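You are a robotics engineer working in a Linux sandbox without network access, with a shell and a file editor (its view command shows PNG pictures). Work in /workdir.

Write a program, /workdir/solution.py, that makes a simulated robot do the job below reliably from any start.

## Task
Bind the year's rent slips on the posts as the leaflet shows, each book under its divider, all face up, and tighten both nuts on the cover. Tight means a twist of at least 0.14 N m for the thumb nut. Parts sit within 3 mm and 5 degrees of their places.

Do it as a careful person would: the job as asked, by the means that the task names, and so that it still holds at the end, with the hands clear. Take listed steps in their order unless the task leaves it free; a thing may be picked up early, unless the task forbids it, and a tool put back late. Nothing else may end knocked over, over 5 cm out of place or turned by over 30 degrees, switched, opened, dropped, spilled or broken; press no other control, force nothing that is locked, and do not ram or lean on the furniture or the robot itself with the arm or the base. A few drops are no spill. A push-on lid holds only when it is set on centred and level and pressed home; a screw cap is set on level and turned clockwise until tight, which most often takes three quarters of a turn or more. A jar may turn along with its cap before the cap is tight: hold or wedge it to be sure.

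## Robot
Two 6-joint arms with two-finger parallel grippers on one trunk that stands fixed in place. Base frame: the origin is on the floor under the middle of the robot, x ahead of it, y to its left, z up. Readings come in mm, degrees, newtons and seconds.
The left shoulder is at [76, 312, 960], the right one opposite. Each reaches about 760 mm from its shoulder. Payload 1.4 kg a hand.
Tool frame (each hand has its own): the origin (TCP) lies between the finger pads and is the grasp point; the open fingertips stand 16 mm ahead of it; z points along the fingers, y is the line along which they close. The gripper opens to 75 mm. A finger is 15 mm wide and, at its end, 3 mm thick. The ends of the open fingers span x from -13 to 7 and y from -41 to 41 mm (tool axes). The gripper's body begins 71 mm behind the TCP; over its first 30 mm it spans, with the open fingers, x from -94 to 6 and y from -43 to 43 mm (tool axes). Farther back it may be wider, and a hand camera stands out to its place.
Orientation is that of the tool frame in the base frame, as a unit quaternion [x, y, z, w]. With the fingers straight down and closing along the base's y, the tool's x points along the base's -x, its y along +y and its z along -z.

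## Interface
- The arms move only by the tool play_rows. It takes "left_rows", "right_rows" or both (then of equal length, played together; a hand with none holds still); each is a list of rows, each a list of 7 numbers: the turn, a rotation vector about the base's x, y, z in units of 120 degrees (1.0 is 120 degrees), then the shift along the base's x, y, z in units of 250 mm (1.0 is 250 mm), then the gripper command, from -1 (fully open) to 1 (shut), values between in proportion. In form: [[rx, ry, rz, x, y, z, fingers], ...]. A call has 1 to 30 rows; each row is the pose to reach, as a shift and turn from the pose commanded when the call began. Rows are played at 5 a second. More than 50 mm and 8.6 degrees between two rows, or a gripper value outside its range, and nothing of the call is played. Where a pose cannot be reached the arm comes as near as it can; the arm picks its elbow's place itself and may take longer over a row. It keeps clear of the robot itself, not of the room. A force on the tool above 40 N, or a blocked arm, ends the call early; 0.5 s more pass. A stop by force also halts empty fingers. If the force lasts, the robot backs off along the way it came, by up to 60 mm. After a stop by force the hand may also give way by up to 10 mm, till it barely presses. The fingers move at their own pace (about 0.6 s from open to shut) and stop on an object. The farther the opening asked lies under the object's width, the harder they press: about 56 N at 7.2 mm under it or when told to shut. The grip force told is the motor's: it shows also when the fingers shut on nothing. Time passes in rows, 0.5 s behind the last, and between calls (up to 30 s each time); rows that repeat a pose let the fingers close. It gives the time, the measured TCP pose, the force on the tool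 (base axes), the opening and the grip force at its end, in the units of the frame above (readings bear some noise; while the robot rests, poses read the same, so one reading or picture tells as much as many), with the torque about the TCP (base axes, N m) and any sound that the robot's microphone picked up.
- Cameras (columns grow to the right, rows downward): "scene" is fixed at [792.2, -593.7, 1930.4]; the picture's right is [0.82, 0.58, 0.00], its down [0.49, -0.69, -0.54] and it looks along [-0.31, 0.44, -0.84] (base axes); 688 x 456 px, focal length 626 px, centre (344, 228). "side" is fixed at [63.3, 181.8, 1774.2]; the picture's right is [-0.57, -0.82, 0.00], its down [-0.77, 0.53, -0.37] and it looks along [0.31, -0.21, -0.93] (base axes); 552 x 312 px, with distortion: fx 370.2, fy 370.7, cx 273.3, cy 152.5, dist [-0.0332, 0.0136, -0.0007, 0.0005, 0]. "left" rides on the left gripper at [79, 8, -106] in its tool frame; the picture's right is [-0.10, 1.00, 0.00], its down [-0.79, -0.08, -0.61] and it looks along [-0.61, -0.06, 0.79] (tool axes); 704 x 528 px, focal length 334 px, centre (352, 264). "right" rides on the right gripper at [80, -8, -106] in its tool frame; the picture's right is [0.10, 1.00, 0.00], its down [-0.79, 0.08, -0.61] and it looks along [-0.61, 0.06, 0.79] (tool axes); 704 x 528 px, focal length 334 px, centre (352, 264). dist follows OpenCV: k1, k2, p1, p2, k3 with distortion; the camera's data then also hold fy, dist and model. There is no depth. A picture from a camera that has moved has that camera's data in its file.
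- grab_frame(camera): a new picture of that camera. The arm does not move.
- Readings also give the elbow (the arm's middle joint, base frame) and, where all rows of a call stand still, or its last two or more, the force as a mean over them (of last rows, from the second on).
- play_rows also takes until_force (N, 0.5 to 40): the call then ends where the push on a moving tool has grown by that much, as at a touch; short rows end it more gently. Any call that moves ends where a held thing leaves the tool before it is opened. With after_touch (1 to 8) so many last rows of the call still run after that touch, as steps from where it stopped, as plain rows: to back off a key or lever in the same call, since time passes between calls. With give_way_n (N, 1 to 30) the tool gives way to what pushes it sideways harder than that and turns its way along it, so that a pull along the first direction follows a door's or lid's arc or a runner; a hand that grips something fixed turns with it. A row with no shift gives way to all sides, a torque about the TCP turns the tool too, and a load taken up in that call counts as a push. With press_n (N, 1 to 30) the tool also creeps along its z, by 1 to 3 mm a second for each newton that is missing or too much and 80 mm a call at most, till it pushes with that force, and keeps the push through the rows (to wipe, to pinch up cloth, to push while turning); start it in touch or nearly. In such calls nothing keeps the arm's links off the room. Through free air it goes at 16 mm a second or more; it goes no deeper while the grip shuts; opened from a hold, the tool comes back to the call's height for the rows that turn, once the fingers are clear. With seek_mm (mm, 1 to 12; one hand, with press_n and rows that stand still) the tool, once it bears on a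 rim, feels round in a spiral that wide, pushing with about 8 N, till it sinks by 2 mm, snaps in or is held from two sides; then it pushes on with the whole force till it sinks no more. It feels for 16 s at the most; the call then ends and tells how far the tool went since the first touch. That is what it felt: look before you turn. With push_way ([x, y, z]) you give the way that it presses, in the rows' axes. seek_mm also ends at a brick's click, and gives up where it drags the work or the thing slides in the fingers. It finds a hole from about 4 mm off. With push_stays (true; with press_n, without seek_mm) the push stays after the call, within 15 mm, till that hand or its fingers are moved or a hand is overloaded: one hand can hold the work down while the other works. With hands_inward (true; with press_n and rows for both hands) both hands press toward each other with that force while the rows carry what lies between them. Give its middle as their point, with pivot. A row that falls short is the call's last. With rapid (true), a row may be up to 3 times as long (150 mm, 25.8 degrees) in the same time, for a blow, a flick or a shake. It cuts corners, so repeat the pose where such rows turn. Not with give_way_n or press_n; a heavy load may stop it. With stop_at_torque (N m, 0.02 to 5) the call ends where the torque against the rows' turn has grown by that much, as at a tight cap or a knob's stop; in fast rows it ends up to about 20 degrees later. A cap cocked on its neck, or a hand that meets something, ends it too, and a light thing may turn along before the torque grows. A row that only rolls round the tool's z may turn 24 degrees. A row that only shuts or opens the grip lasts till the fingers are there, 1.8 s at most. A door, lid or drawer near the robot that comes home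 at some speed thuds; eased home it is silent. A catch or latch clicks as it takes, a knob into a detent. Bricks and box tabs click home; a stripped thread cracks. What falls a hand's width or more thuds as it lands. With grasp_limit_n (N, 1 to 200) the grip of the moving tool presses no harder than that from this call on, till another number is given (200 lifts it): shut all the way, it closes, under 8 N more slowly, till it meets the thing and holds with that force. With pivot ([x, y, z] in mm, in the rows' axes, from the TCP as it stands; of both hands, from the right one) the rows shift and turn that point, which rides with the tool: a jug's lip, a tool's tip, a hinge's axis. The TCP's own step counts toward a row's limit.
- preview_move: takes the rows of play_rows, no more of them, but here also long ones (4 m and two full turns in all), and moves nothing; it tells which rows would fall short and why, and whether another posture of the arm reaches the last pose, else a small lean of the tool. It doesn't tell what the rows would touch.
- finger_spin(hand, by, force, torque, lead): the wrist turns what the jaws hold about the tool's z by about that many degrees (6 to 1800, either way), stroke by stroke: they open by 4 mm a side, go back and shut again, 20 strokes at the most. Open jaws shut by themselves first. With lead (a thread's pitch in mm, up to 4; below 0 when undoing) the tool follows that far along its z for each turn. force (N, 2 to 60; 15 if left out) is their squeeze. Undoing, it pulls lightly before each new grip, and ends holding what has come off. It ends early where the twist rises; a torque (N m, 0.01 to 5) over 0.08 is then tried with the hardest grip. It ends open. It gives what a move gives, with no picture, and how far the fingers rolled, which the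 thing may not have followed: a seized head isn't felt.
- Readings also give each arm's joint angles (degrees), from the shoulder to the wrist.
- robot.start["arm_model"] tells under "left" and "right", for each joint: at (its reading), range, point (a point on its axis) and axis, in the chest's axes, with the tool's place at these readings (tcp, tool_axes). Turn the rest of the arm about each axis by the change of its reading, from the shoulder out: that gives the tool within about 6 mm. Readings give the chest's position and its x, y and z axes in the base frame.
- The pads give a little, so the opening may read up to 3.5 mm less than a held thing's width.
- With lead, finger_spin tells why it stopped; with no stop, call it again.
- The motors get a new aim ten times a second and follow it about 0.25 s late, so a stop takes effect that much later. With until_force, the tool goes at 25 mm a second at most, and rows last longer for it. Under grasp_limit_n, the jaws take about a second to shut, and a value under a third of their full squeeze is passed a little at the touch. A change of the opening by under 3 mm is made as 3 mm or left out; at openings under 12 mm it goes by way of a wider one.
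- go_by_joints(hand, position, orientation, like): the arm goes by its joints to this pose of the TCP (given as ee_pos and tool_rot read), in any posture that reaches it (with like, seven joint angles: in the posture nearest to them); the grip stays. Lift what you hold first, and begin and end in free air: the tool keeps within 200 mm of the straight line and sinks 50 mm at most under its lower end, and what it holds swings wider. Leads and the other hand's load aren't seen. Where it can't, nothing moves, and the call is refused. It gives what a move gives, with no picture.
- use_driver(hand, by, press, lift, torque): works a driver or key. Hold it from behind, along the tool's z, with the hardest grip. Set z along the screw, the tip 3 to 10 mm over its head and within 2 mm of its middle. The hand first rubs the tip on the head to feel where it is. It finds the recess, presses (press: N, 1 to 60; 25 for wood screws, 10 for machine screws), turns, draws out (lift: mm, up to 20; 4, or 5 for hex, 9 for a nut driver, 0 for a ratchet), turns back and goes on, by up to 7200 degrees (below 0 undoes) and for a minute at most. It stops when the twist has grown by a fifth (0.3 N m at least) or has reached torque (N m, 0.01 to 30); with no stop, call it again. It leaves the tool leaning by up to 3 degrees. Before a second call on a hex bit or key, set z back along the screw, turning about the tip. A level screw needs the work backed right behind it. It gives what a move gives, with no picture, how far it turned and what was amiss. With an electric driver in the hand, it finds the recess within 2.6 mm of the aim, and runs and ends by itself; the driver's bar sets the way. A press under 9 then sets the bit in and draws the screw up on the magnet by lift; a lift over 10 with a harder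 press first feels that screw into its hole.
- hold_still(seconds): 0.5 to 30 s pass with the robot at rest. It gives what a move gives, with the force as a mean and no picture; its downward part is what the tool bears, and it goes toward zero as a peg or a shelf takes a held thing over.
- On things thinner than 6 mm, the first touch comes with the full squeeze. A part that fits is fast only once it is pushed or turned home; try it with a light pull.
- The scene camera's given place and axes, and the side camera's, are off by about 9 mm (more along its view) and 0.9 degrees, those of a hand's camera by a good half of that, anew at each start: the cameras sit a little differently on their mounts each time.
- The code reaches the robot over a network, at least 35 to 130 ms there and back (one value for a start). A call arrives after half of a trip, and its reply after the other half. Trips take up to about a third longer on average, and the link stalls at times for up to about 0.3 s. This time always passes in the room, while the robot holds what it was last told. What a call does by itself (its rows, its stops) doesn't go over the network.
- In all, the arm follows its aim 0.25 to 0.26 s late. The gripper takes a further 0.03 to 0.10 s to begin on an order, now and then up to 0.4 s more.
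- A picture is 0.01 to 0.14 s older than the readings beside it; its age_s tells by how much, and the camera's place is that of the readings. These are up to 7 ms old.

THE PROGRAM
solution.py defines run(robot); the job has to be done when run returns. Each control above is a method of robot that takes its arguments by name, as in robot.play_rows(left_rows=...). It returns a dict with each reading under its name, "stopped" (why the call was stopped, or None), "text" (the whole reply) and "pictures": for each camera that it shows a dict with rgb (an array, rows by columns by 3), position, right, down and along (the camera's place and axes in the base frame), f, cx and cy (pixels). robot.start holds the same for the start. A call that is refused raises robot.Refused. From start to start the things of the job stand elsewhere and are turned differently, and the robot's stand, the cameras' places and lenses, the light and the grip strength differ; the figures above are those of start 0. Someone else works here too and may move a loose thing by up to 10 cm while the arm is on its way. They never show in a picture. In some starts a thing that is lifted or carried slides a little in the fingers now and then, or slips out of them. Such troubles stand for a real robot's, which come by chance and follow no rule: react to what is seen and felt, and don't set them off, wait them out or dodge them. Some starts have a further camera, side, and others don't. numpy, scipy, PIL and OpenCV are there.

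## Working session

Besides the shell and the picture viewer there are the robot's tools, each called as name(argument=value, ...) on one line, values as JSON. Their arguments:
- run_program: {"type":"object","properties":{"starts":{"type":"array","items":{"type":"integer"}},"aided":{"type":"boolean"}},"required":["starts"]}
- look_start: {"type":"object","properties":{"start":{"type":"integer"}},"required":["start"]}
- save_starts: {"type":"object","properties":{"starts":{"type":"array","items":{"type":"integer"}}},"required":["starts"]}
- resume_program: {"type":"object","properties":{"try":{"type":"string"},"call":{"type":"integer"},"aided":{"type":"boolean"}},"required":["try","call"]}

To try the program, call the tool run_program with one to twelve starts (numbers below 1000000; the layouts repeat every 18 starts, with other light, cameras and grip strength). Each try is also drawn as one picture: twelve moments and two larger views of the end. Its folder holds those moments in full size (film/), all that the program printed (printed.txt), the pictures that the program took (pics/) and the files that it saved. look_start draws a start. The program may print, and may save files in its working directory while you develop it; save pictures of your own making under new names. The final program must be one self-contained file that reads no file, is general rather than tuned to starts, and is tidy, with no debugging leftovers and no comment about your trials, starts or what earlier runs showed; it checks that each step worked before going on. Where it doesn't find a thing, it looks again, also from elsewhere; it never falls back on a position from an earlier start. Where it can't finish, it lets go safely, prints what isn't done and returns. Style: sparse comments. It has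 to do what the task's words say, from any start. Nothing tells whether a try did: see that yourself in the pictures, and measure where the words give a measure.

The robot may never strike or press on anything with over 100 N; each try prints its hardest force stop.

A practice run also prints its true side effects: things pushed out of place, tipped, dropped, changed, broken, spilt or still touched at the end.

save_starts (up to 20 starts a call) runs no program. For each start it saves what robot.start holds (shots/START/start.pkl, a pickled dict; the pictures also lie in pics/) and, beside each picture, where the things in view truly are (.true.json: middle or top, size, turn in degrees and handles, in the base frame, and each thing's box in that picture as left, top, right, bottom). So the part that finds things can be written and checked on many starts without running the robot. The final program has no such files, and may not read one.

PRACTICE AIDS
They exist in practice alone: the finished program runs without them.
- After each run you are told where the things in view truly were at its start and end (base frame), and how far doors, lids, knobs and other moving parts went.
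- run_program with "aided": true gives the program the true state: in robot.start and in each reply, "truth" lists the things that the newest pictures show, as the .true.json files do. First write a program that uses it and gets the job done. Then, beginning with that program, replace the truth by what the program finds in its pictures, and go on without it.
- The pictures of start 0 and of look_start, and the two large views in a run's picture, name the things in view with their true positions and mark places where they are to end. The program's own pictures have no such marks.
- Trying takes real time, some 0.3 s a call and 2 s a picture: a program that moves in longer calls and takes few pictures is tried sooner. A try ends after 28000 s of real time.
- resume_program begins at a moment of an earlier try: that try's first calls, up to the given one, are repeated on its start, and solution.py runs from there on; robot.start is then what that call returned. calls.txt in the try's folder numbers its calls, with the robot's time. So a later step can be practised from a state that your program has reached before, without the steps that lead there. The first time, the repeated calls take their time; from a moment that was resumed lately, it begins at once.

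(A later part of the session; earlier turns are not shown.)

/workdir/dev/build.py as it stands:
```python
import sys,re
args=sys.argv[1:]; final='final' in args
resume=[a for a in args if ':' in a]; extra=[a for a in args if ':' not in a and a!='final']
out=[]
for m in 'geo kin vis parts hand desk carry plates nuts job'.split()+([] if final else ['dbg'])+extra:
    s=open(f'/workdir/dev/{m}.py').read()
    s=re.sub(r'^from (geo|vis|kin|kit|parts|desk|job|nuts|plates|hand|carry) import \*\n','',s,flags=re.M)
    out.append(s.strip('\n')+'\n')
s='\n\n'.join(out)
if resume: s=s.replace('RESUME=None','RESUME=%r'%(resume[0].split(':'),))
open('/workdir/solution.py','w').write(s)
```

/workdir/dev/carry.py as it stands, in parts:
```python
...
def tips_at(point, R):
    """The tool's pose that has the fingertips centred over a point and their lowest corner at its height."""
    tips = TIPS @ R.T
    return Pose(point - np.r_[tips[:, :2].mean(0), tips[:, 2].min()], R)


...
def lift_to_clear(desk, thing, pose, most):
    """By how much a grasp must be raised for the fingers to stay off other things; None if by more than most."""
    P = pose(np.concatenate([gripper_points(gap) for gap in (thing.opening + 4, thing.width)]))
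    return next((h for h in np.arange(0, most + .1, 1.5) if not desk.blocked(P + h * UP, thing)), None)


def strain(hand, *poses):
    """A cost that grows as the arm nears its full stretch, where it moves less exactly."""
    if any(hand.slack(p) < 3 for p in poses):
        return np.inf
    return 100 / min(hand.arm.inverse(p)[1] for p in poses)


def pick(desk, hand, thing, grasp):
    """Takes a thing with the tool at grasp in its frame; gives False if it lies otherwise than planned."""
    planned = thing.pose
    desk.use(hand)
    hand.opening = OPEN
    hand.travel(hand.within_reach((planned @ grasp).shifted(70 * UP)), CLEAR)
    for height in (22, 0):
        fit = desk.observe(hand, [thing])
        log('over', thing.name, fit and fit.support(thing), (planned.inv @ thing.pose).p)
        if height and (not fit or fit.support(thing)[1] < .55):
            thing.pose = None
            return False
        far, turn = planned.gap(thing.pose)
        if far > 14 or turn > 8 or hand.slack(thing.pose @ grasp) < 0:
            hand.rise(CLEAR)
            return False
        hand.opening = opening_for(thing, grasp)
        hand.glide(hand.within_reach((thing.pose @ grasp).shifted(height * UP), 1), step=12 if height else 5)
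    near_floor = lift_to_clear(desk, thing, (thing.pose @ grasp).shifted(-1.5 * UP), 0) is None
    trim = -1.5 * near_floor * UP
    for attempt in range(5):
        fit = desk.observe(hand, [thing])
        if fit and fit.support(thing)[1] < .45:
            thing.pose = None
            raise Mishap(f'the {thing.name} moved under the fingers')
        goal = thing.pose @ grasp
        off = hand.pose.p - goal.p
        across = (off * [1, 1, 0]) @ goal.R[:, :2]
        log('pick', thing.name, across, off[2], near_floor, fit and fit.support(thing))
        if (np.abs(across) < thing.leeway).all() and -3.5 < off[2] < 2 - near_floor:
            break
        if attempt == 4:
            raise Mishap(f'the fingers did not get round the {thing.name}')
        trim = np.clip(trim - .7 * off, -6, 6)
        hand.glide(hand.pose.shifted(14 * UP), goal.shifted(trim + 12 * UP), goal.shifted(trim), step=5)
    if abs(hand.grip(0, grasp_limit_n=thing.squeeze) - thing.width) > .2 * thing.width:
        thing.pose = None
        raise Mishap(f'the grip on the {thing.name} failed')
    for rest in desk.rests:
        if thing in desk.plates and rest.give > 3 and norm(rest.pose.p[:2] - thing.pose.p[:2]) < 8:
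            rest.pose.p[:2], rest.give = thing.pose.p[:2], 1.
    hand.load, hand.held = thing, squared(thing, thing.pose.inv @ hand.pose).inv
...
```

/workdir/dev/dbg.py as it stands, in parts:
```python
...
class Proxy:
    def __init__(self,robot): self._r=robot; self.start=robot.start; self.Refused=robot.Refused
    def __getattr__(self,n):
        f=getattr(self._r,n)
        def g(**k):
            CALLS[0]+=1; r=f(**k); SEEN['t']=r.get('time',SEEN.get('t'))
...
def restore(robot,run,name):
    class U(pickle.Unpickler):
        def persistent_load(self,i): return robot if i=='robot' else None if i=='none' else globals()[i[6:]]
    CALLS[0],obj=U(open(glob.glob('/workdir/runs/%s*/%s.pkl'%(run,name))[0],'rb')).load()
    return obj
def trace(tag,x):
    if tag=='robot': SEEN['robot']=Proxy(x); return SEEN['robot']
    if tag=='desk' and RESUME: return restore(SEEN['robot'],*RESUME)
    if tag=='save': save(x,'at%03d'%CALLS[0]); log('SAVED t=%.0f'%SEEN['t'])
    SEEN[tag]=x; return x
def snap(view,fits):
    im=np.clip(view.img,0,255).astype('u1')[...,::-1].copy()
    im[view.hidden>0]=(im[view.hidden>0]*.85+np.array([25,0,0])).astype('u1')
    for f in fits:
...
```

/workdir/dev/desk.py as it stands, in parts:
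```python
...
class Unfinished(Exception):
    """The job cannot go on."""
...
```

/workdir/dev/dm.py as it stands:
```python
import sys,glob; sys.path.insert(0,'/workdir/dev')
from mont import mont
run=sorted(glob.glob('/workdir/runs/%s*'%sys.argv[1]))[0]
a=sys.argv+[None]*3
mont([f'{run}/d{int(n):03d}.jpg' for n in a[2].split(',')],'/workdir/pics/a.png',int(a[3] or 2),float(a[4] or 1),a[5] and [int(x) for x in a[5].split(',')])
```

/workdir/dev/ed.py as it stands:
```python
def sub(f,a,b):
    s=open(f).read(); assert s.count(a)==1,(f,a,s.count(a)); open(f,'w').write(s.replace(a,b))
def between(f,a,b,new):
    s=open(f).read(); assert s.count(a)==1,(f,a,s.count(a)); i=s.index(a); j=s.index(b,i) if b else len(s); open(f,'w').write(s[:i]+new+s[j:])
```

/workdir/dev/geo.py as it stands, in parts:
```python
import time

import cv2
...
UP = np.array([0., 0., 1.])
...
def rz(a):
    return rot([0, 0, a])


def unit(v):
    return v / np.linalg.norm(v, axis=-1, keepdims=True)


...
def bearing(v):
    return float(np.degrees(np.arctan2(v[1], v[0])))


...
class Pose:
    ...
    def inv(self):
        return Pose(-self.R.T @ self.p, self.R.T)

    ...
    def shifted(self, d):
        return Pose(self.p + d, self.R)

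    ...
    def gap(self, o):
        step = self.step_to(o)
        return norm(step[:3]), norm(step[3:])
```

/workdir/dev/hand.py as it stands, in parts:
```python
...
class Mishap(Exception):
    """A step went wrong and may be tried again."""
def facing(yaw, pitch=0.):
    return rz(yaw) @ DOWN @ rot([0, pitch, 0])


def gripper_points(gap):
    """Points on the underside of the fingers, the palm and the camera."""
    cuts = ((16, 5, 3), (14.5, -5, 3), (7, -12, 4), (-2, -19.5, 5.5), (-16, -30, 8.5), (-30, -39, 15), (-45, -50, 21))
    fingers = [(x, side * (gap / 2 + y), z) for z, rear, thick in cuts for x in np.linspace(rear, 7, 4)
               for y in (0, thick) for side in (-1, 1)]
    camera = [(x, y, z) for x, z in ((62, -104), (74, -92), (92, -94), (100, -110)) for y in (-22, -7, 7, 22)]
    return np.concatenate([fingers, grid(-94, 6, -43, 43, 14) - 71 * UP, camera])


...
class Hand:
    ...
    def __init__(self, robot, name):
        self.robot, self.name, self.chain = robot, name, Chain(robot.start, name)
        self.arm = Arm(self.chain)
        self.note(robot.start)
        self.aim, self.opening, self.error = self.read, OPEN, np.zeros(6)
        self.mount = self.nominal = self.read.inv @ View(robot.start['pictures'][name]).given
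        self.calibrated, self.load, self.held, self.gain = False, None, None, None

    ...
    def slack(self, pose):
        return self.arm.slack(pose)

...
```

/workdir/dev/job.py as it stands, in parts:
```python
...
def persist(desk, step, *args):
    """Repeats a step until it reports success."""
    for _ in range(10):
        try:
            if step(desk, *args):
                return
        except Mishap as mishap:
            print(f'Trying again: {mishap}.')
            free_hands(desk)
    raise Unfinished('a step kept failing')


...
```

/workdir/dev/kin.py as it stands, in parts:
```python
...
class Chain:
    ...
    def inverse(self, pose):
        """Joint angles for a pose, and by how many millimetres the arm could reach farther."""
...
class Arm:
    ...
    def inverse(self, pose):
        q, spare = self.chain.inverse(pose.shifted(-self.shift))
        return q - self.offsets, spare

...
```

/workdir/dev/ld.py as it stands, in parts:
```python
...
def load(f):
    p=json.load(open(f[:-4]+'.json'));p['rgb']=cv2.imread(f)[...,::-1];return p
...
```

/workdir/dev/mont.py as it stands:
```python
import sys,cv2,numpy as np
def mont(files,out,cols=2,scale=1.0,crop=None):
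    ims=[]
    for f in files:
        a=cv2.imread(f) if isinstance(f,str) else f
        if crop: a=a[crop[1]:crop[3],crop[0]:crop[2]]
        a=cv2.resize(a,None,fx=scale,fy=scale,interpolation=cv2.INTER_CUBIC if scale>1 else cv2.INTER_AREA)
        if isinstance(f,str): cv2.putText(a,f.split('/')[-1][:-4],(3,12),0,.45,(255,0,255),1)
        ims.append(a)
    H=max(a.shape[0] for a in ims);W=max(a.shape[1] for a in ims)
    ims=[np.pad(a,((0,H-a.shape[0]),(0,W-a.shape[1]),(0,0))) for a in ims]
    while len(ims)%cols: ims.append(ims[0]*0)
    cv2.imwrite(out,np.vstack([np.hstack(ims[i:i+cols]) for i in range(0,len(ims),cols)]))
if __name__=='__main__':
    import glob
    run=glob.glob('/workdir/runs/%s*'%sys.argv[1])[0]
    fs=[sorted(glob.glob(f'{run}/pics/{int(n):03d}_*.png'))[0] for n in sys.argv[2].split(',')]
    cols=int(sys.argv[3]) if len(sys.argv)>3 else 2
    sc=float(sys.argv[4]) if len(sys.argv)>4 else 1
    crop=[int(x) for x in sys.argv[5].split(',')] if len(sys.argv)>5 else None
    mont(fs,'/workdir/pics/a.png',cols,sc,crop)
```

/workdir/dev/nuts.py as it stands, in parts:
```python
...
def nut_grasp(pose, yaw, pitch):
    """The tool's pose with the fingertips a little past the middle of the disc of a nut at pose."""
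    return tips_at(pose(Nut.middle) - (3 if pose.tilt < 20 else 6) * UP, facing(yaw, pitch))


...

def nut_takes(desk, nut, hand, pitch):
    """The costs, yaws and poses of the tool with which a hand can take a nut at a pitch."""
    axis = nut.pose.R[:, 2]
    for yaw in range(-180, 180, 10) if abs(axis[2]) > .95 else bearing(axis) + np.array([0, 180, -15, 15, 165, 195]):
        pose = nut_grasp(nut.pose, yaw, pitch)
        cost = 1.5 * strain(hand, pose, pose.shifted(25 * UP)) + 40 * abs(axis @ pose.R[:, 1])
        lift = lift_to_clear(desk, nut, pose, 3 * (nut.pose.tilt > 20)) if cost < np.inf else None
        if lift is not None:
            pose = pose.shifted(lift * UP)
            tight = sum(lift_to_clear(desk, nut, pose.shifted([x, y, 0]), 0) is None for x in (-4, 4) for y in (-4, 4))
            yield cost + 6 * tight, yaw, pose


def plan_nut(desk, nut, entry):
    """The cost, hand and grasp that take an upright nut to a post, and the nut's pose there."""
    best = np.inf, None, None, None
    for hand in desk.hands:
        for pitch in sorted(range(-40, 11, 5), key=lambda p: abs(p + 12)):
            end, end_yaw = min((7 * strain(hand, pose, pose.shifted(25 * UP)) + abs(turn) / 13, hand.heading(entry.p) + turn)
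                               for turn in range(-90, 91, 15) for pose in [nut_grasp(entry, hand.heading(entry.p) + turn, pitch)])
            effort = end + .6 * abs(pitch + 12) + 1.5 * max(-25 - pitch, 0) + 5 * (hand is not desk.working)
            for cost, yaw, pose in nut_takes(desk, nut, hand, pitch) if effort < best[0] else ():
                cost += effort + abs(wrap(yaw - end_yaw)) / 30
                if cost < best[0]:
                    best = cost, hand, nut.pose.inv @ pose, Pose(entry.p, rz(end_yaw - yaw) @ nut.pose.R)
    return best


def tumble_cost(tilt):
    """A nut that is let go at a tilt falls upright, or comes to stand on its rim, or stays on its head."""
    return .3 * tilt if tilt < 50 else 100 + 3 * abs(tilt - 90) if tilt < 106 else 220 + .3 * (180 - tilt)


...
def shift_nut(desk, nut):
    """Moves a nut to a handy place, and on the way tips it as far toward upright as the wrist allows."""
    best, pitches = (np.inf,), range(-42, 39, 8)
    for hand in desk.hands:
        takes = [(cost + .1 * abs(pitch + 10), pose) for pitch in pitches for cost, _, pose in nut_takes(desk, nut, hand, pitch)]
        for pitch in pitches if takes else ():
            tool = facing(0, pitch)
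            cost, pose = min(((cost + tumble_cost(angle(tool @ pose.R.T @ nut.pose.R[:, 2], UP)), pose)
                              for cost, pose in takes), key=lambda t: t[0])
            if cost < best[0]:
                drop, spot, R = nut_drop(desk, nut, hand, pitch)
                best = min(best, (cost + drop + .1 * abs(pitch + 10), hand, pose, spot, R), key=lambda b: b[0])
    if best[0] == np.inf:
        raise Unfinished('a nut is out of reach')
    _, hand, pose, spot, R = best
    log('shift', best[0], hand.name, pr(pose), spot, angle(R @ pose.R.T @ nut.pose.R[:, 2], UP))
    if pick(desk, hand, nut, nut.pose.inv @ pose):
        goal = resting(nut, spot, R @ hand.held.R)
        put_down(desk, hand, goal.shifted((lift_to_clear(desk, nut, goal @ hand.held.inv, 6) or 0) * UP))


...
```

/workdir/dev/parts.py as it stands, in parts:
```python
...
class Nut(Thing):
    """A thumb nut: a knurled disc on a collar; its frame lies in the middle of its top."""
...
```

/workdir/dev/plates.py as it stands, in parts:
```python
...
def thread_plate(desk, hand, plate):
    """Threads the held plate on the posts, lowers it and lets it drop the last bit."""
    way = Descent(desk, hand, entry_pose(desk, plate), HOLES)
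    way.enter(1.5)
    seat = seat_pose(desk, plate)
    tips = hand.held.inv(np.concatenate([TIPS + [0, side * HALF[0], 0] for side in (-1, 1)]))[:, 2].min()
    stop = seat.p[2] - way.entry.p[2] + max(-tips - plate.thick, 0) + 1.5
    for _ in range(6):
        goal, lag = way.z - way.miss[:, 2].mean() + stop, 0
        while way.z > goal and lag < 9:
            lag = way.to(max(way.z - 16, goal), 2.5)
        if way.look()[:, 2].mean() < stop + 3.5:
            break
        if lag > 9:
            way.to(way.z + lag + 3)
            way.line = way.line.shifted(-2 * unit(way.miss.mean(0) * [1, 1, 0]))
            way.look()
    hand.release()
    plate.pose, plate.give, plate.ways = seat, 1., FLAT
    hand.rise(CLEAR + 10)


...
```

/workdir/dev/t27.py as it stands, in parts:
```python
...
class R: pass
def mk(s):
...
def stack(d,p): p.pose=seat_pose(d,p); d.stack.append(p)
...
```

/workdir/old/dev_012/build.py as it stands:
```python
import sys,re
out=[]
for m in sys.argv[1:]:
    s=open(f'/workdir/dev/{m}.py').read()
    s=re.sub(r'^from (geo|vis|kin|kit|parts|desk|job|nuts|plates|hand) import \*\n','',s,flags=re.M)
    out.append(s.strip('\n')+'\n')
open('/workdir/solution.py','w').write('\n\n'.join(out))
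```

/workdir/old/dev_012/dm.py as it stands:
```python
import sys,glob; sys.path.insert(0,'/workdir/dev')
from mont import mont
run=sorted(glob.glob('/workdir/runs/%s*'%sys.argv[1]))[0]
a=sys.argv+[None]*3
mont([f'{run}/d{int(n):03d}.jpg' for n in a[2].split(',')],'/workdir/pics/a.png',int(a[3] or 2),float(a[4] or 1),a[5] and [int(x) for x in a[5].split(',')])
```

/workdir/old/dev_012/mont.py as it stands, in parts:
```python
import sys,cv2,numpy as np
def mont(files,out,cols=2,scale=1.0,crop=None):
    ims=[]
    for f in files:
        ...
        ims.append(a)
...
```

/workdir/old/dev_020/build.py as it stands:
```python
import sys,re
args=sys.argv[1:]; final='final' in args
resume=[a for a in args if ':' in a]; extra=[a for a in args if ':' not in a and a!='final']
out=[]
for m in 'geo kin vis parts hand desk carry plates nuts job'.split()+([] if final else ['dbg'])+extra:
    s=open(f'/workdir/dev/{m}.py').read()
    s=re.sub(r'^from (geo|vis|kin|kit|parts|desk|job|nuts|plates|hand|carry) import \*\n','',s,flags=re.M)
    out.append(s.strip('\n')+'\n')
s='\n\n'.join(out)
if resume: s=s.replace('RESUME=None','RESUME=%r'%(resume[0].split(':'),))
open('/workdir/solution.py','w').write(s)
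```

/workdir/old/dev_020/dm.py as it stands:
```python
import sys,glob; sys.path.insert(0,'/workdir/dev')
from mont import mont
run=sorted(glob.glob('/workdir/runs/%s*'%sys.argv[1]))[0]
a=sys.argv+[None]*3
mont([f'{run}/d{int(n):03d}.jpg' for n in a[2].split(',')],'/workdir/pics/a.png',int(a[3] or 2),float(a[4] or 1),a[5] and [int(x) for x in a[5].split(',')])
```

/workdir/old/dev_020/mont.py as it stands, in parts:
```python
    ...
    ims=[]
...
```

```bash
cd /workdir/dev; python3 - <<'E'
from ed import *
sub('nuts.py','''    """The tool's pose with the fingertips a little past the middle of the disc of a nut at pose."""
    return tips_at(pose(Nut.middle) - (3 if pose.tilt < 20 else 6) * UP, facing(yaw, pitch))
''','''    """The tool's pose with the fingertips past the middle of a nut's disc; slanting ones hold it by their low corner."""
    ahead = np.interp(pitch, (-35, -15, 15, 35), (3, 0, 0, -4))
    return tips_at(pose(Nut.middle) + rz(yaw) @ [ahead, 0, -3 if pose.tilt < 20 else -6], facing(yaw, pitch))
''')
sub('nuts.py',"takes = [(cost + .1 * abs(pitch + 10), pose) for pitch in pitches for cost, _, pose in nut_takes(desk, nut, hand, pitch)]",
"""takes = [(cost + .1 * abs(pitch) + 1.5 * max(-10 - pitch, 0), pose) for pitch in pitches[2:]
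                 for cost, _, pose in nut_takes(desk, nut, hand, pitch)]""")
sub('nuts.py',"return .3 * tilt if tilt < 50 else 100 + 3 * abs(tilt - 90) if tilt < 106 else 220 + .3 * (180 - tilt)",
"return .3 * tilt if tilt < 50 else 100 + 3 * abs(tilt - 90) if tilt < 106 else 220 + .5 * (180 - tilt)")
sub('plates.py',"    for _ in range(6):\n        goal, lag","    for _ in range(10):\n        goal, lag")
sub('plates.py',"shifted(-2 * unit(way.miss","shifted(-2.5 * unit(way.miss")
sub('job.py',"for _ in range(10):","for _ in range(14):")
E
python3 build.py; timeout 550 python3 t27.py
```

```text
5 [242. -62. 730.] 180.0
   shift 242.0 right [241.19 -64.22 748.24][-98.42 140.56   8.61] [ 321. -139.  745.] 180.0
   put [ 321. -139.  745.] 180.0 slack 33.060308733134775 low 745.0
   2.3s
   shift 146.8 right [ 320.02 -144.54  759.54][-115.43  -96.86  -39.75] [ 375. -217.  745.] 100.0
   put [ 379.43 -217.    755.64] 100.00000000000001 slack 20.765338784172172 low 745.0
   4.8s
   shift 25.4 right [ 379.88 -217.    764.9 ][  -0. -150.   -0.] [ 321. -139.  745.] 18.0
   put [ 322.2  -138.3   758.39] 17.999999999999986 slack 7.724021757371645 low 745.0
   0.5s
  direct 9.912581438415224 right 1.1s
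8 [ 305.06   20.    743.53] 40.999999999999986
   shift 20.1 right [ 305.66   20.    750.87][   0.  170.    0.] [ 371. -139.  745.] 17.0
   put [ 369.68 -139.    758.64] 16.99999999999999 slack 30.442261421880758 low 745.0
   0.8s
  direct 15.155787231566725 right 1.4s
17 [254.21 -97.   743.61] 52.99999999999999
   shift 26.5 right [259.69 -97.   753.23][  -0. -174.   -0.] [321. -39. 745.] 21.0
   put [319.6  -38.19 758.85] 20.999999999999982 slack 23.510284151696624 low 745.0
   0.5s
  direct 16.353272360731104 right 1.9s
```

```bash
cd /workdir/dev; python3 build.py 024:at360; grep -n "RESUME=" ../solution.py
```

```text
1645:CALLS=[0]; SEEN={}; RESUME=['024', 'at360']; TRUTH=[None]
```

resume_program(try="024_start5", call=360)

```text
start 5: the program crashed; ended at 554 s after 0 calls; force stops 0; side effects: none; picture: runs/025_start5/film.png
truly, at the start (base frame, mm): yellow slip book middle [537.0, 175.0, 757.0], turned -88.0 degrees; yellow divider middle [321.0, -300.0, 754.0], turned -91.0 degrees; green slip book middle [321.0, 19.0, 757.0], turned -92.0 degrees; green divider middle [537.0, -300.0, 754.0], turned -88.0 degrees; blue slip book middle [321.0, -139.0, 757.0], turned -89.0 degrees; blue divider middle [429.0, 170.0, 754.0], turned -92.0 degrees; red slip book middle [429.0, -295.0, 757.0], turned -91.0 degrees; red divider middle [321.0, 170.0, 754.0], turned -89.0 degrees; binder cover middle [541.0, 10.0, 755.0], turned -90.0 degrees; thumb nut middle [242.0, -62.0, 736.0], turned -90.0 degrees; thumb nut middle [455.0, -156.0, 751.0], turned -86.0 degrees; post binder middle [437.0, -60.0, 777.0], turned -90.0 degrees; binder work board middle [429.0, -60.0, 741.0], turned -90.0 degrees
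truly, at the end (base frame, mm): yellow slip book middle [437.0, -60.0, 755.0], turned -91.0 degrees; yellow divider middle [437.0, -65.0, 760.0], turned -90.0 degrees; green slip book middle [437.0, -60.0, 766.0], turned -91.0 degrees; green divider middle [437.0, -66.0, 771.0], turned -91.0 degrees; blue slip book middle [437.0, -61.0, 777.0], turned -91.0 degrees; blue divider middle [437.0, -65.0, 782.0], turned -90.0 degrees; red slip book middle [437.0, -61.0, 788.0], turned -91.0 degrees; red divider middle [437.0, -66.0, 793.0], turned -91.0 degrees; binder cover middle [437.0, -60.0, 797.0], turned -91.0 degrees; thumb nut middle [242.0, -62.0, 736.0], turned -90.0 degrees; thumb nut middle [453.0, -101.0, 806.0], turned -150.0 degrees; post binder middle [437.0, -60.0, 777.0], turned -90.0 degrees; binder work board middle [429.0, -60.0, 741.0], turned -90.0 degrees; rent binder leaflet middle [748.0, -37.0, 863.0], turned -77.0 degrees
Traceback (most recent call last):
  File "solution.py", line 1622, in run
    desk, tight = trace('desk', Desk(robot)), 0
                                ~~~~^^^^^^^
  File "solution.py", line 834, in __init__
    self.hands = [Hand(robot, name) for name in ('left', 'right')]
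                  ~~~~^^^^^^^^^^^^^
  File "solution.py", line 667, in __init__
    self.mount = self.nominal = self.read.inv @ View(robot.start['pictures'][name]).given
                                                     ~~~~~~~~~~~~~~~~~~~~~~~^^^^^^
KeyError: 'left'
```

```bash
cd /workdir/dev; python3 - <<'E'
from ed import *
sub('dbg.py',"    def __init__(self,robot): self._r=robot; self.start=robot.start; self.Refused=robot.Refused\n",
"""    def __init__(self,robot):
        self._r=robot; self.start=robot.start; self.Refused=robot.Refused
        if RESUME: self.start=pickle.load(open('/workdir/shots/%s/start.pkl'%glob.glob('/workdir/runs/%s*'%RESUME[0])[0].split('start')[-1],'rb'))
""")
E
python3 build.py 024:at360
```

```text
(no output)
```

resume_program(try="024_start5", call=360)

```text
start 5: the program ran to its end; ended at 946 s after 267 calls; force stops 0; side effects: none; picture: runs/026_start5/film.png
truly, at the start (base frame, mm): yellow slip book middle [537.0, 175.0, 757.0], turned -88.0 degrees; yellow divider middle [321.0, -300.0, 754.0], turned -91.0 degrees; green slip book middle [321.0, 19.0, 757.0], turned -92.0 degrees; green divider middle [537.0, -300.0, 754.0], turned -88.0 degrees; blue slip book middle [321.0, -139.0, 757.0], turned -89.0 degrees; blue divider middle [429.0, 170.0, 754.0], turned -92.0 degrees; red slip book middle [429.0, -295.0, 757.0], turned -91.0 degrees; red divider middle [321.0, 170.0, 754.0], turned -89.0 degrees; binder cover middle [541.0, 10.0, 755.0], turned -90.0 degrees; thumb nut middle [242.0, -62.0, 736.0], turned -90.0 degrees; thumb nut middle [455.0, -156.0, 751.0], turned -86.0 degrees; post binder middle [437.0, -60.0, 777.0], turned -90.0 degrees; binder work board middle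 [429.0, -60.0, 741.0], turned -90.0 degrees
truly, at the end (base frame, mm): yellow slip book middle [437.0, -59.0, 755.0], turned -91.0 degrees; yellow divider middle [437.0, -64.0, 760.0], turned -91.0 degrees; green slip book middle [437.0, -60.0, 766.0], turned -91.0 degrees; green divider middle [437.0, -65.0, 771.0], turned -91.0 degrees; blue slip book middle [437.0, -60.0, 777.0], turned -91.0 degrees; blue divider middle [437.0, -65.0, 782.0], turned -90.0 degrees; red slip book middle [437.0, -60.0, 788.0], turned -91.0 degrees; red divider middle [437.0, -65.0, 793.0], turned -91.0 degrees; binder cover middle [437.0, -59.0, 797.0], turned -91.0 degrees; thumb nut middle [242.0, -62.0, 736.0], turned -90.0 degrees; thumb nut middle [453.0, -100.0, 806.0], turned -154.0 degrees
Trying again: the fingers did not get round the nut.
Trying again: the fingers did not get round the nut.
Trying again: the fingers did not get round the nut.
Trying again: the fingers did not get round the nut.
Trying again: the fingers did not get round the nut.
Trying again: the fingers did not get round the nut.
Trying again: the fingers did not get round the nut.
Trying again: the fingers did not get round the nut.
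Trying again: the fingers did not get round the nut.
Trying again: the fingers did not get round the nut.
Trying again: the fingers did not get round the nut.
Trying again: the fingers did not get round the nut.
Trying again: the fingers did not get round the nut.
Trying again: the fingers did not get round the nut.
Stopped: a step kept failing. Not done: tightening 2 of the nuts.
```

```bash
cd /workdir; head -70 runs/026_start5/log.txt | cut -c1-250; ls runs/026_start5/d*.jpg | head -12
```

```text
360 wrench right -15 133.98 -76.02
361 AIM [ 0.3  0.3  1.4 -1.5 -0.4  0.1]
363   see n=604 sh=0.79 err=[-0.2  0.1  0.5 -0.1 -0.2  0. ] 
365   see n=462 sh=0.76 err=[ 1.3  0.4  0.5  0.  -0.3 -0.1] 
365 take [ 0.7 -1.6] -1.52 -1.36 (62 0.89) [ 0.  0.  0.]
367 TEXT stopped in row 2 (right hand): the torque grew by the amount asked; the commanded pose is now the measured one
367 STOP stopped in row 2 (right hand): the torque grew by the amount asked; the commanded pose is now the measured one [-3.5, -1.7, -1.5]
367 turn 129.14 20.90 [0.08, -0.04, -0.03] [-3.5, -1.7, -1.5]
370   see n=462 sh=0.75 err=[ 1.1  0.2  0.3  0.  -0.3 -0.1] 
370 take [ 1.8 -1. ] 1.75 -1.39 (64 0.91) [ 0.2 -0.   1.1]
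372 turn 130.58 20.20 [-0.05, 0.09, 0.41] [4.7, 1.8, -0.6]
373 turn 127.47 20.30 [-0.13, 0.13, 0.49] [8.4, 3.0, -1.2]
375 SAVED t=572
377   see n=138 sh=0.59 err=[-0.5  4.2 -1.2 -0.6  0.5 -0.1] 
377 inspect nut 58.514286 [-194.6   -0.2   -7.4][-173.3   31.3   13.7] 170.46
377 shift 230.01 right [249.3 -66.6 748.2][-122.   122.    10.7] [ 330.3 -144.6  745. ] 180.00
378 AIM [ 0.2  0.2  1.2 -1.3 -0.2  0.8]
380   see n=290 sh=0.82 err=[-2.8 -0.2  0.2 -0.5  0.   0.2] 
380 over nut (57 0.81) [ 0.9 -3.7  0. ]
382   see n=165 sh=0.75 err=[-2.4 -1.4  1.5 -0.4  0.5  0.4] 
382 over nut (64 0.91) [ 1.2 -3.8  0. ]
384   see n=158 sh=0.80 err=[-1.4 -2.7  0.9 -0.3  0.6  0.2] 
384 pick nut [ 3.6  0.8] 1.29 True (62 0.89)
386   see n=160 sh=0.79 err=[-1.1 -3.   1.3 -0.3  0.6  0.2] 
386 pick nut [-0.7 -0.9] 1.31 True (61 0.87)
388   see n=152 sh=0.76 err=[-0.7 -3.1  1.4 -0.4  0.5  0.2] 
388 pick nut [ 0.9  1.3] 1.29 True (55 0.79)
390   see n=151 sh=0.76 err=[-1.1 -2.7  1.4 -0.4  0.5  0.3] 
390 pick nut [-3.1 -0.3] 1.33 True (57 0.81)
392   see n=153 sh=0.77 err=[-2.2 -1.9  1.4 -0.3  0.5  0.4] 
392 pick nut [ 0.3  2.1] 1.37 True (60 0.86)
395   see n=242 sh=0.80 err=[-1.   1.8 -2.1 -0.2 -0.1 -0.1] 
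397   see n=447 sh=0.82 err=[-1.6  2.1 -0.6  0.1 -0.1  0.1] 
398   see n=449 sh=0.82 err=[-1.3  2.1 -0.5  0.1 -0.   0.1] 
398 locate nut 0.55 [ 546.  214.  757.]
400 AIM [-0.1  0.1  2.  -0.6 -1.1  1.2]
402   see n=131 sh=0.92 err=[-0.  -0.8  1.3 -0.2  0.6 -0. ] 
404 locate nut 0.67 [267. -80. 757.]
406   see n=323 sh=0.76 err=[ 0.7  0.2 -0.8 -0.1 -0.2 -0. ] 
406 inspect nut 68.01428 [-197.9   -2.7   -8.9][-172.    27.1   -6.4] 172.89
406 shift 240.59 right [255.  -67.5 746.6][  -0. -150.   -0.] [ 330.3 -144.6  745. ] 180.00
408   see n=222 sh=0.81 err=[-0.   0.7  2.  -0.2  0.2  0.1] 
408 over nut (68 1.00) [ 2.  -0.9  0. ]
410   see n=150 sh=0.82 err=[ 0.6 -0.   1.  -0.2  0.2 -0.1] 
410 over nut (70 1.00) [ 1.  -1.2  0. ]
412   see n=140 sh=0.78 err=[ 2.4 -0.1  1.2 -0.4  0.6 -0.5] 
412 pick nut [ 1.2 -1.7] 9.16 True (69 0.99)
414   see n=133 sh=0.75 err=[ 2.1  0.3  1.9 -0.6  0.7 -0.5] 
414 pick nut [ 1.4 -1.1] 9.17 True (65 0.96)
416   see n=133 sh=0.75 err=[ 1.8 -0.8  2.2 -0.3  0.8 -0.4] 
416 pick nut [ 1.3 -0.3] 9.14 True (66 0.97)
418   see n=132 sh=0.75 err=[ 1.1  0.9  1.7 -0.3  1.1 -0.2] 
418 pick nut [-0.4  1. ] 9.63 True (64 1.00)
420   see n=140 sh=0.80 err=[ 1.4 -1.9  1.8  0.2  0.4 -0.1] 
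420 pick nut [-1.2  0. ] 9.65 True (65 0.98)
423   see n=291 sh=0.76 err=[ 0.3  0.1  0.2 -0.1  0.  -0.1] 
423 inspect nut 66.057144 [-199.3   -3.1   -6.5][-170.    31.4  -10.5] 170.29
423 shift 240.59 right [254.9 -68.  746.6][  -0. -150.   -0.] [ 330.3 -144.6  745. ] 180.00
425   see n=228 sh=0.82 err=[-0.1  0.7  1.9 -0.1  0.1  0.1] 
425 over nut (68 1.00) [ 1.8 -0.5  0. ]
427   see n=148 sh=0.79 err=[ 1.9  0.5  2.  -0.5  0.9 -0.3] 
427 over nut (70 1.00) [ 0.5  0.4  0. ]
429   see n=142 sh=0.78 err=[ 1.5  0.8  1.8 -0.7  0.8 -0.5] 
429 pick nut [ 1.9 -2.7] 8.99 True (69 0.97)
431   see n=136 sh=0.79 err=[ 1.6  0.2  1.9 -0.6  0.7 -0.5] 
431 pick nut [ 0.5  0.7] 9.40 True (64 1.00)
433   see n=144 sh=0.81 err=[ 0.6 -1.5  1.9  0.1  0.3  0. ] 
433 pick nut [ 1.1  0.1] 8.99 True (68 1.00)
435   see n=141 sh=0.80 err=[-0.1 -1.2  2.1  0.2  0.4  0.1] 
435 pick nut [-1.7  1.5] 9.96 True (64 1.00)
runs/026_start5/d363.jpg
runs/026_start5/d365.jpg
runs/026_start5/d370.jpg
runs/026_start5/d377.jpg
runs/026_start5/d380.jpg
runs/026_start5/d382.jpg
runs/026_start5/d384.jpg
runs/026_start5/d386.jpg
runs/026_start5/d388.jpg
runs/026_start5/d390.jpg
runs/026_start5/d392.jpg
runs/026_start5/d395.jpg
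```

```bash
cd /workdir; python3 dev/dm.py 026 384,412 2 1; python3 - <<'E'
import cv2,glob
a=cv2.imread('/workdir/pics/a.png'); print(a.shape); print(sorted(glob.glob('/workdir/runs/026_start5/film/*')))
E
```

```text
(528, 1408, 3)
['/workdir/runs/026_start5/film/00_552s.png', '/workdir/runs/026_start5/film/01_582s.png', '/workdir/runs/026_start5/film/02_615s.png', '/workdir/runs/026_start5/film/03_615s.png', '/workdir/runs/026_start5/film/04_648s.png', '/workdir/runs/026_start5/film/05_683s.png', '/workdir/runs/026_start5/film/06_761s.png', '/workdir/runs/026_start5/film/07_802s.png', '/workdir/runs/026_start5/film/08_847s.png', '/workdir/runs/026_start5/film/09_894s.png', '/workdir/runs/026_start5/film/10_941s.png', '/workdir/runs/026_start5/film/11_946s.png']
```

View /workdir/pics/a.png

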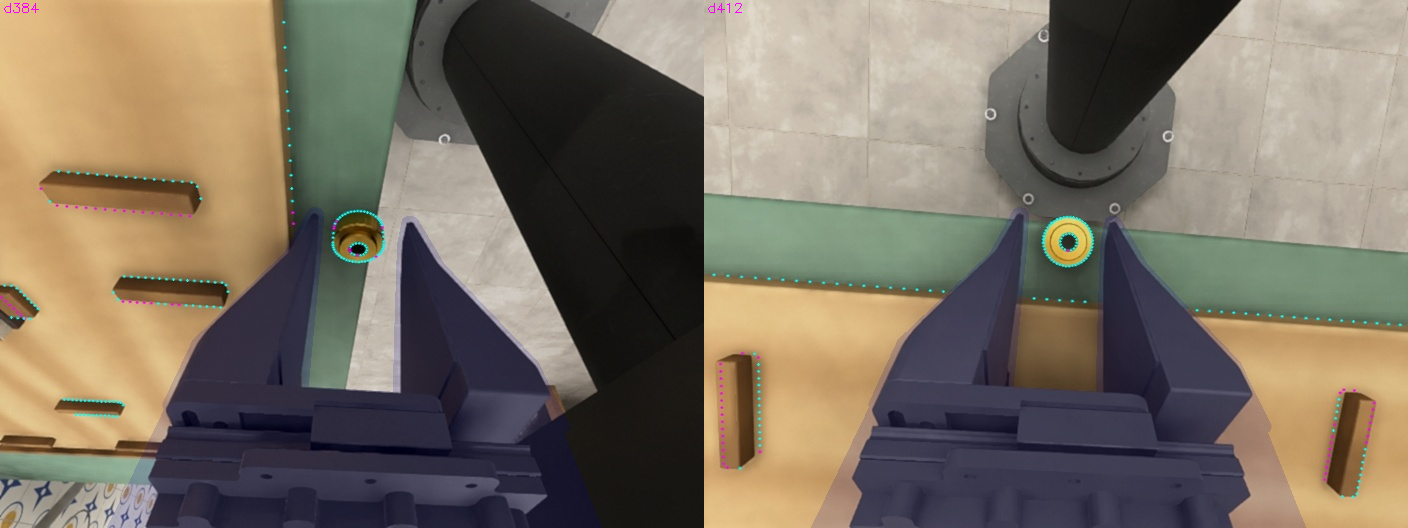

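```bash
cd /workdir/dev; python3 - <<'E'
from ed import *
between('hand.py',"    cuts = ((16, 5, 3)","    camera = [",'''    heights, rears, thicks = np.transpose([(-45, -50, 21), (-30, -39, 15), (-16, -30, 8.5), (-2, -19.5, 5.5),
                                           (7, -12, 4), (14.5, -5, 3), (16, 5, 3)])
    fingers = [(x, side * (gap / 2 + y), z) for z in (*np.arange(-45, 15, 3.5), 16) for side in (-1, 1)
               for x in np.linspace(np.interp(z, heights, rears), 7, 4) for y in (0, np.interp(z, heights, thicks))]
''')
sub('hand.py',"self.calibrated, self.load, self.held, self.gain = False, None, None, None","self.calibrated, self.load, self.held, self.gain, self.failed = False, None, None, None, []")
sub('hand.py',"def gripper_points(gap):","@functools.cache\ndef gripper_points(gap):")
sub('geo.py',"import time\n","import functools\n")
between('carry.py',"def strain(","def pick(",'''def strain(hand, *poses):
    """A cost that grows as the arm nears its full stretch, where it moves less exactly, or a pose that has failed."""
    if any(hand.slack(p) < 3 for p in poses):
        return np.inf
    failures = sum(np.less(failed.gap(p), (30, 18)).all() for failed in hand.failed for p in poses[:1])
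    return 100 / min(hand.arm.inverse(p)[1] for p in poses) + 12 * failures


''')
sub('carry.py',"-3.5 < off[2] < 2 - near_floor:","-3.5 < off[2] < 2 - near_floor + .5 * attempt:")
sub('carry.py',"        if attempt == 4:\n","        if attempt == 4:\n            hand.failed.append(goal)\n")
sub('carry.py',"        thing.pose = None\n        raise Mishap(f'the grip","        thing.pose = None\n        hand.failed.append(goal)\n        raise Mishap(f'the grip")
sub('dbg.py',"    if tag=='desk' and RESUME: return restore(SEEN['robot'],*RESUME)\n","""    if tag=='desk' and RESUME:
        d=restore(SEEN['robot'],*RESUME)
        for new,old in zip([x,*x.hands],[d,*d.hands]):
            for k,v in vars(new).items(): vars(old).setdefault(k,v)
        return d
""")
E
grep -n "time\." *.py | grep -v '^[te][0-9]' ; python3 build.py; timeout 550 python3 t27.py
```

```text
5 [242. -62. 730.] 180.0
   shift 234.0 right [245.98 -62.   746.79][  -0. -166.   -0.] [ 321. -139.  745.] 180.0
   put [ 321. -139.  745.] 180.0 slack 39.02577744122167 low 745.0
   1.7s
   shift 146.8 right [ 320.02 -144.54  759.54][-115.43  -96.86  -39.75] [ 375. -217.  745.] 100.0
   put [ 379.43 -217.    755.47] 100.0 slack 20.762490013763113 low 745.0
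   6.1s
   shift 25.4 right [ 379.88 -217.    764.74][  -0. -150.   -0.] [ 321. -139.  745.] 18.0
   put [ 322.2  -138.3   758.56] 18.000000000000007 slack 7.724021757371759 low 745.0
   0.6s
  direct 9.912581438415128 right 1.6s
8 [ 305.06   20.    743.53] 40.999999999999986
   shift 32.1 right [ 305.66   20.    750.87][   0.  170.    0.] [ 371. -139.  745.] 17.0
   put [ 369.68 -139.    758.64] 16.99999999999999 slack 30.442261421880758 low 745.0
   0.9s
  direct 15.155787231566725 right 1.9s
17 [254.21 -97.   743.61] 52.99999999999999Traceback (most recent call last):
  File "/workdir/dev/t27.py", line 29, in <module>
    shift_nut(d,n); print('   %.1fs'%(time.time()-t))
    ~~~~~~~~~^^^^^
  File "/workdir/solution.py", line 1465, in shift_nut
    raise Unfinished('a nut is out of reach')
solution.Unfinished: a nut is out of reach
```

```bash
cd /workdir/dev; cat > t31.py <<'E'
from t27 import *
for s in (17,8):
  d=mk(s); [stack(d,p) for p in d.plates]; n=d.nuts[0]; print(n.pose(n.middle),n.pose.R[:,2],d.board.pose.p)
  for h in d.hands:
    for yaw in (0,15,-15,180,165,195):
      for pitch in (-26,-18,-10,-2,6,14):
        out=[]
        for off in (0,2,4):
            pose=nut_grasp(n.pose,yaw,pitch).shifted([-off,0,0])
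            if h.slack(pose)<3: continue
            l=lift_to_clear(d,n,pose,9)
            Q=pose.shifted((l or 0)*UP).inv(n.pose(np.linspace([0,0,0],[0,0,-9],10)))
            rear=np.interp(Q[:,2],(-16,-2,7,14.5,16),(-30,-19.5,-12,-5,5))
            dep=np.min([15.2+.14*Q[:,0]-Q[:,2],6.5-Q[:,0],(Q[:,0]-np.interp(Q[:,2],(-16,-2,7,14.5,20),(-30,-19.5,-12,-5,0)))*.73],0)
            out.append('off%d lift %s cover %d dep %.1f'%(off,l,(dep>0).sum(),dep.max()))
        if out: print(h.name,yaw,pitch,' | '.join(out))
E
python3 t31.py
```

```text
[257.8 -97.  740.9] [-0.8 -0.   0.6] [ 429.   40.  745.]
left 0 6 off0 lift 4.5 cover 7 dep 3.1
left 0 14 off0 lift 6.0 cover 4 dep 1.8 | off2 lift 6.0 cover 4 dep 2.0 | off4 lift 3.0 cover 8 dep 5.2
left 15 14 off0 lift None cover 10 dep 5.2 | off2 lift 7.5 cover 1 dep 0.5 | off4 lift 7.5 cover 2 dep 0.7
left -15 14 off0 lift None cover 10 dep 5.2 | off2 lift 7.5 cover 1 dep 0.5 | off4 lift 7.5 cover 2 dep 0.7
left 180 -10 off4 lift 0.0 cover 8 dep 6.9
left 195 -26 off0 lift 6.0 cover 0 dep -1.3 | off2 lift 3.0 cover 8 dep 2.3 | off4 lift 0.0 cover 8 dep 5.9
left 195 -18 off0 lift None cover 10 dep 4.0 | off2 lift 6.0 cover 0 dep -0.2 | off4 lift 0.0 cover 9 dep 6.1
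right 0 6 off0 lift 4.5 cover 7 dep 3.1
right 0 14 off0 lift 6.0 cover 4 dep 1.8 | off2 lift 6.0 cover 4 dep 2.0 | off4 lift 3.0 cover 8 dep 5.2
right 15 14 off0 lift None cover 10 dep 5.2 | off2 lift 7.5 cover 1 dep 0.5 | off4 lift 7.5 cover 2 dep 0.7
right -15 14 off0 lift None cover 10 dep 5.2 | off2 lift 7.5 cover 1 dep 0.5 | off4 lift 7.5 cover 2 dep 0.7
[ 308.02   20.    740.13] [-0.66 -0.    0.75] [479. -60. 745.]
left 0 -18 off0 lift 0.0 cover 9 dep 5.9 | off2 lift 0.0 cover 8 dep 7.0
left 0 -10 off0 lift 0.0 cover 9 dep 5.7 | off2 lift 0.0 cover 9 dep 6.8 | off4 lift 0.0 cover 7 dep 6.7
left 0 -2 off0 lift 1.5 cover 9 dep 4.8 | off2 lift 0.0 cover 10 dep 6.8 | off4 lift 0.0 cover 9 dep 7.5
left 0 6 off0 lift 4.5 cover 7 dep 3.5 | off2 lift 4.5 cover 7 dep 4.8 | off4 lift 1.5 cover 9 dep 7.0
left 0 14 off0 lift 6.0 cover 4 dep 2.5 | off2 lift 6.0 cover 4 dep 2.7 | off4 lift 3.0 cover 8 dep 5.8
left 15 -18 off0 lift 6.0 cover 3 dep 2.4 | off2 lift 3.0 cover 5 dep 4.3
left 15 -10 off0 lift 7.5 cover 2 dep 1.1 | off2 lift 4.5 cover 4 dep 3.4 | off4 lift 0.0 cover 8 dep 6.7
left 15 -2 off0 lift 9.0 cover 0 dep -0.0 | off2 lift 6.0 cover 4 dep 2.6 | off4 lift 1.5 cover 8 dep 6.7
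left 15 6 off0 lift None cover 10 dep 5.5 | off2 lift 7.5 cover 3 dep 1.7 | off4 lift 7.5 cover 3 dep 1.7
left 15 14 off0 lift None cover 10 dep 5.1 | off2 lift 9.0 cover 0 dep -0.3 | off4 lift 9.0 cover 0 dep -0.1
left -15 -18 off0 lift 6.0 cover 3 dep 2.4 | off2 lift 3.0 cover 5 dep 4.3
left -15 -10 off0 lift 7.5 cover 2 dep 1.1 | off2 lift 4.5 cover 4 dep 3.4 | off4 lift 0.0 cover 8 dep 6.7
left -15 -2 off0 lift 9.0 cover 0 dep -0.0 | off2 lift 6.0 cover 4 dep 2.6 | off4 lift 1.5 cover 8 dep 6.7
left -15 6 off0 lift None cover 10 dep 5.5 | off2 lift 7.5 cover 3 dep 1.7 | off4 lift 7.5 cover 3 dep 1.7
left -15 14 off0 lift None cover 10 dep 5.1 | off2 lift 9.0 cover 0 dep -0.3 | off4 lift 9.0 cover 0 dep -0.1
left 195 -10 off2 lift 6.0 cover 3 dep 1.4 | off4 lift 0.0 cover 9 dep 6.6
left 195 -2 off0 lift None cover 10 dep 6.7 | off2 lift 6.0 cover 4 dep 2.3 | off4 lift 0.0 cover 9 dep 5.5
left 195 6 off0 lift None cover 10 dep 8.1 | off2 lift 0.0 cover 10 dep 6.2 | off4 lift 0.0 cover 8 dep 4.2
left 195 14 off0 lift None cover 10 dep 6.8 | off2 lift 0.0 cover 10 dep 5.0 | off4 lift 0.0 cover 8 dep 3.1
right 0 -18 off0 lift 0.0 cover 9 dep 5.9 | off2 lift 0.0 cover 8 dep 7.0
right 0 -10 off0 lift 0.0 cover 9 dep 5.7 | off2 lift 0.0 cover 9 dep 6.8 | off4 lift 0.0 cover 7 dep 6.7
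right 0 -2 off0 lift 1.5 cover 9 dep 4.8 | off2 lift 0.0 cover 10 dep 6.8 | off4 lift 0.0 cover 9 dep 7.5
right 0 6 off0 lift 4.5 cover 7 dep 3.5 | off2 lift 4.5 cover 7 dep 4.8 | off4 lift 1.5 cover 9 dep 7.0
right 0 14 off0 lift 6.0 cover 4 dep 2.5 | off2 lift 6.0 cover 4 dep 2.7 | off4 lift 3.0 cover 8 dep 5.8
right 15 -18 off0 lift 6.0 cover 3 dep 2.4 | off2 lift 3.0 cover 5 dep 4.3
right 15 -10 off0 lift 7.5 cover 2 dep 1.1 | off2 lift 4.5 cover 4 dep 3.4 | off4 lift 0.0 cover 8 dep 6.7
right 15 -2 off0 lift 9.0 cover 0 dep -0.0 | off2 lift 6.0 cover 4 dep 2.6 | off4 lift 1.5 cover 8 dep 6.7
right 15 6 off0 lift None cover 10 dep 5.5 | off2 lift 7.5 cover 3 dep 1.7 | off4 lift 7.5 cover 3 dep 1.7
right 15 14 off0 lift None cover 10 dep 5.1 | off2 lift 9.0 cover 0 dep -0.3 | off4 lift 9.0 cover 0 dep -0.1
right -15 -18 off0 lift 6.0 cover 3 dep 2.4 | off2 lift 3.0 cover 5 dep 4.3
right -15 -10 off0 lift 7.5 cover 2 dep 1.1 | off2 lift 4.5 cover 4 dep 3.4 | off4 lift 0.0 cover 8 dep 6.7
right -15 -2 off0 lift 9.0 cover 0 dep -0.0 | off2 lift 6.0 cover 4 dep 2.6 | off4 lift 1.5 cover 8 dep 6.7
right -15 6 off0 lift None cover 10 dep 5.5 | off2 lift 7.5 cover 3 dep 1.7 | off4 lift 7.5 cover 3 dep 1.7
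right -15 14 off0 lift None cover 10 dep 5.1 | off2 lift 9.0 cover 0 dep -0.3 | off4 lift 9.0 cover 0 dep -0.1
right 165 -10 off0 lift None cover 10 dep 5.4 | off2 lift 6.0 cover 3 dep 1.4 | off4 lift 0.0 cover 9 dep 6.6
right 165 -2 off0 lift None cover 10 dep 6.7 | off2 lift 6.0 cover 4 dep 2.3 | off4 lift 0.0 cover 9 dep 5.5
right 165 6 off0 lift None cover 10 dep 8.1 | off2 lift 0.0 cover 10 dep 6.2 | off4 lift 0.0 cover 8 dep 4.2
right 165 14 off0 lift None cover 10 dep 6.8 | off2 lift 0.0 cover 10 dep 5.0 | off4 lift 0.0 cover 8 dep 3.1
```

```bash
cd /workdir/dev; python3 - <<'E'
from ed import *
between('nuts.py',"def nut_takes(","def plan_nut(",'''def nut_takes(desk, nut, hand, pitch):
    """The costs, yaws and poses of the tool with which a hand can take a nut at a pitch."""
    axis = nut.pose.R[:, 2]
    if abs(axis[2]) > .95:
        tries = [(yaw, 0) for yaw in range(-180, 180, 10)]
    else:
        tries = [(bearing(axis) + turn, aside) for turn in (0, 180, -15, 15, 165, 195) for aside in (0, 3.5, -3.5)]
    for yaw, aside in tries:
        pose = nut_grasp(nut.pose, yaw, pitch).shifted(rz(bearing(axis)) @ [aside, 0, 0])
        cost = 1.5 * strain(hand, pose, pose.shifted(25 * UP)) + 40 * abs(axis @ pose.R[:, 1]) + 2 * abs(aside)
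        lift = lift_to_clear(desk, nut, pose, 4.5 * (nut.pose.tilt > 20)) if cost < np.inf else None
        if lift is not None:
            pose = pose.shifted(lift * UP)
            tight = sum(lift_to_clear(desk, nut, pose.shifted([x, y, 0]), 0) is None for x in (-4, 4) for y in (-4, 4))
            yield cost + 6 * tight + lift ** 2, yaw, pose


''')
sub('nuts.py',"raise Unfinished('a nut is out of reach')","raise Mishap('no grasp on a nut was found')")
E
python3 build.py; timeout 550 python3 t27.py
```

```text
5 [242. -62. 730.] 180.0
   shift 243.0 right [245.98 -62.   746.79][  -0. -166.   -0.] [ 321. -139.  745.] 180.0
   put [ 321. -139.  745.] 180.0 slack 39.02577744122167 low 745.0
   2.0s
   shift 149.1 right [ 320.02 -144.54  759.54][-115.43  -96.86  -39.75] [ 375. -217.  745.] 100.0
   put [ 379.43 -217.    755.47] 100.0 slack 20.762490013763113 low 745.0
   6.6s
   shift 25.4 right [ 379.88 -217.    764.74][  -0. -150.   -0.] [ 321. -139.  745.] 18.0
   put [ 322.2  -138.3   758.56] 18.000000000000007 slack 7.724021757371759 low 745.0
   1.7s
  direct 9.912581438415128 right 1.5s
8 [ 305.06   20.    743.53] 40.999999999999986
   shift 27.1 right [ 302.16   20.    750.87][   0.  170.    0.] [ 371. -139.  745.] 17.0
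   put [ 369.68 -139.    758.64] 16.99999999999999 slack 30.81482553220915 low 745.0
   2.0s
  direct 15.155787231566725 right 2.0s
17 [254.21 -97.   743.61] 52.99999999999999
   shift 28.5 left [256.66 -97.   751.64][179.32   0.   -15.69] [ 375.  197.  745.] 21.0
   put [ 376.61  197.    758.85] 21.0 slack 23.656104998938815 low 745.0
   0.6s
  direct 16.190146412782784 left 1.9s
```

```bash
cd /workdir/dev; python3 - <<'E'
from ed import *
sub('nuts.py',"4.5 * (nut.pose.tilt > 20))","4.5 if nut.pose.tilt > 20 else 1.5)")
sub('dbg.py',"        return d\n","        SEEN['done']=[n for n in d.nuts if n.pose is not None and n.pose.p[2]>790 and len(d.stack)==9 and 'at' in RESUME[1]]; return d\n")
open('dbg.py','a').write('''_fasten=fasten
def fasten(desk,nut,hole):
    if nut in SEEN.get('done',[]): SEEN['done'].remove(nut); return True
    return _fasten(desk,nut,hole)
''')
E
python3 build.py 024:at360
```

```text
(no output)
```

resume_program(try="024_start5", call=360)

```text
start 5: the program crashed; ended at 554 s after 0 calls; force stops 0; side effects: none; picture: runs/027_start5/film.png
truly, at the start (base frame, mm): yellow slip book middle [537.0, 175.0, 757.0], turned -88.0 degrees; yellow divider middle [321.0, -300.0, 754.0], turned -91.0 degrees; green slip book middle [321.0, 19.0, 757.0], turned -92.0 degrees; green divider middle [537.0, -300.0, 754.0], turned -88.0 degrees; blue slip book middle [321.0, -139.0, 757.0], turned -89.0 degrees; blue divider middle [429.0, 170.0, 754.0], turned -92.0 degrees; red slip book middle [429.0, -295.0, 757.0], turned -91.0 degrees; red divider middle [321.0, 170.0, 754.0], turned -89.0 degrees; binder cover middle [541.0, 10.0, 755.0], turned -90.0 degrees; thumb nut middle [242.0, -62.0, 736.0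], turned -90.0 degrees; thumb nut middle [455.0, -156.0, 751.0], turned -86.0 degrees; post binder middle [437.0, -60.0, 777.0], turned -90.0 degrees; binder work board middle [429.0, -60.0, 741.0], turned -90.0 degrees
truly, at the end (base frame, mm): yellow slip book middle [437.0, -60.0, 755.0], turned -91.0 degrees; yellow divider middle [437.0, -65.0, 760.0], turned -90.0 degrees; green slip book middle [437.0, -60.0, 766.0], turned -91.0 degrees; green divider middle [437.0, -66.0, 771.0], turned -91.0 degrees; blue slip book middle [437.0, -61.0, 777.0], turned -91.0 degrees; blue divider middle [437.0, -65.0, 782.0], turned -90.0 degrees; red slip book middle [437.0, -61.0, 788.0], turned -91.0 degrees; red divider middle [437.0, -66.0, 793.0], turned -91.0 degrees; binder cover middle [437.0, -60.0, 797.0], turned -91.0 degrees; thumb nut middle [242.0, -62.0, 736.0], turned -90.0 degrees; thumb nut middle [453.0, -101.0, 806.0], turned -150.0 degrees; post binder middle [437.0, -60.0, 777.0], turned -90.0 degrees; binder work board middle [429.0, -60.0, 741.0], turned -90.0 degrees; rent binder leaflet middle [748.0, -37.0, 863.0], turned -77.0 degrees
Traceback (most recent call last):
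  File "solution.py", line 1640, in run
    trace('save', desk)
    ~~~~~^^^^^^^^^^^^^^
  File "solution.py", line 1690, in trace
    if tag=='save': save(x,'at%03d'%CALLS[0]); log('SAVED t=%.0f'%SEEN['t'])
                                                                  ~~~~^^^^^
KeyError: 't'
```

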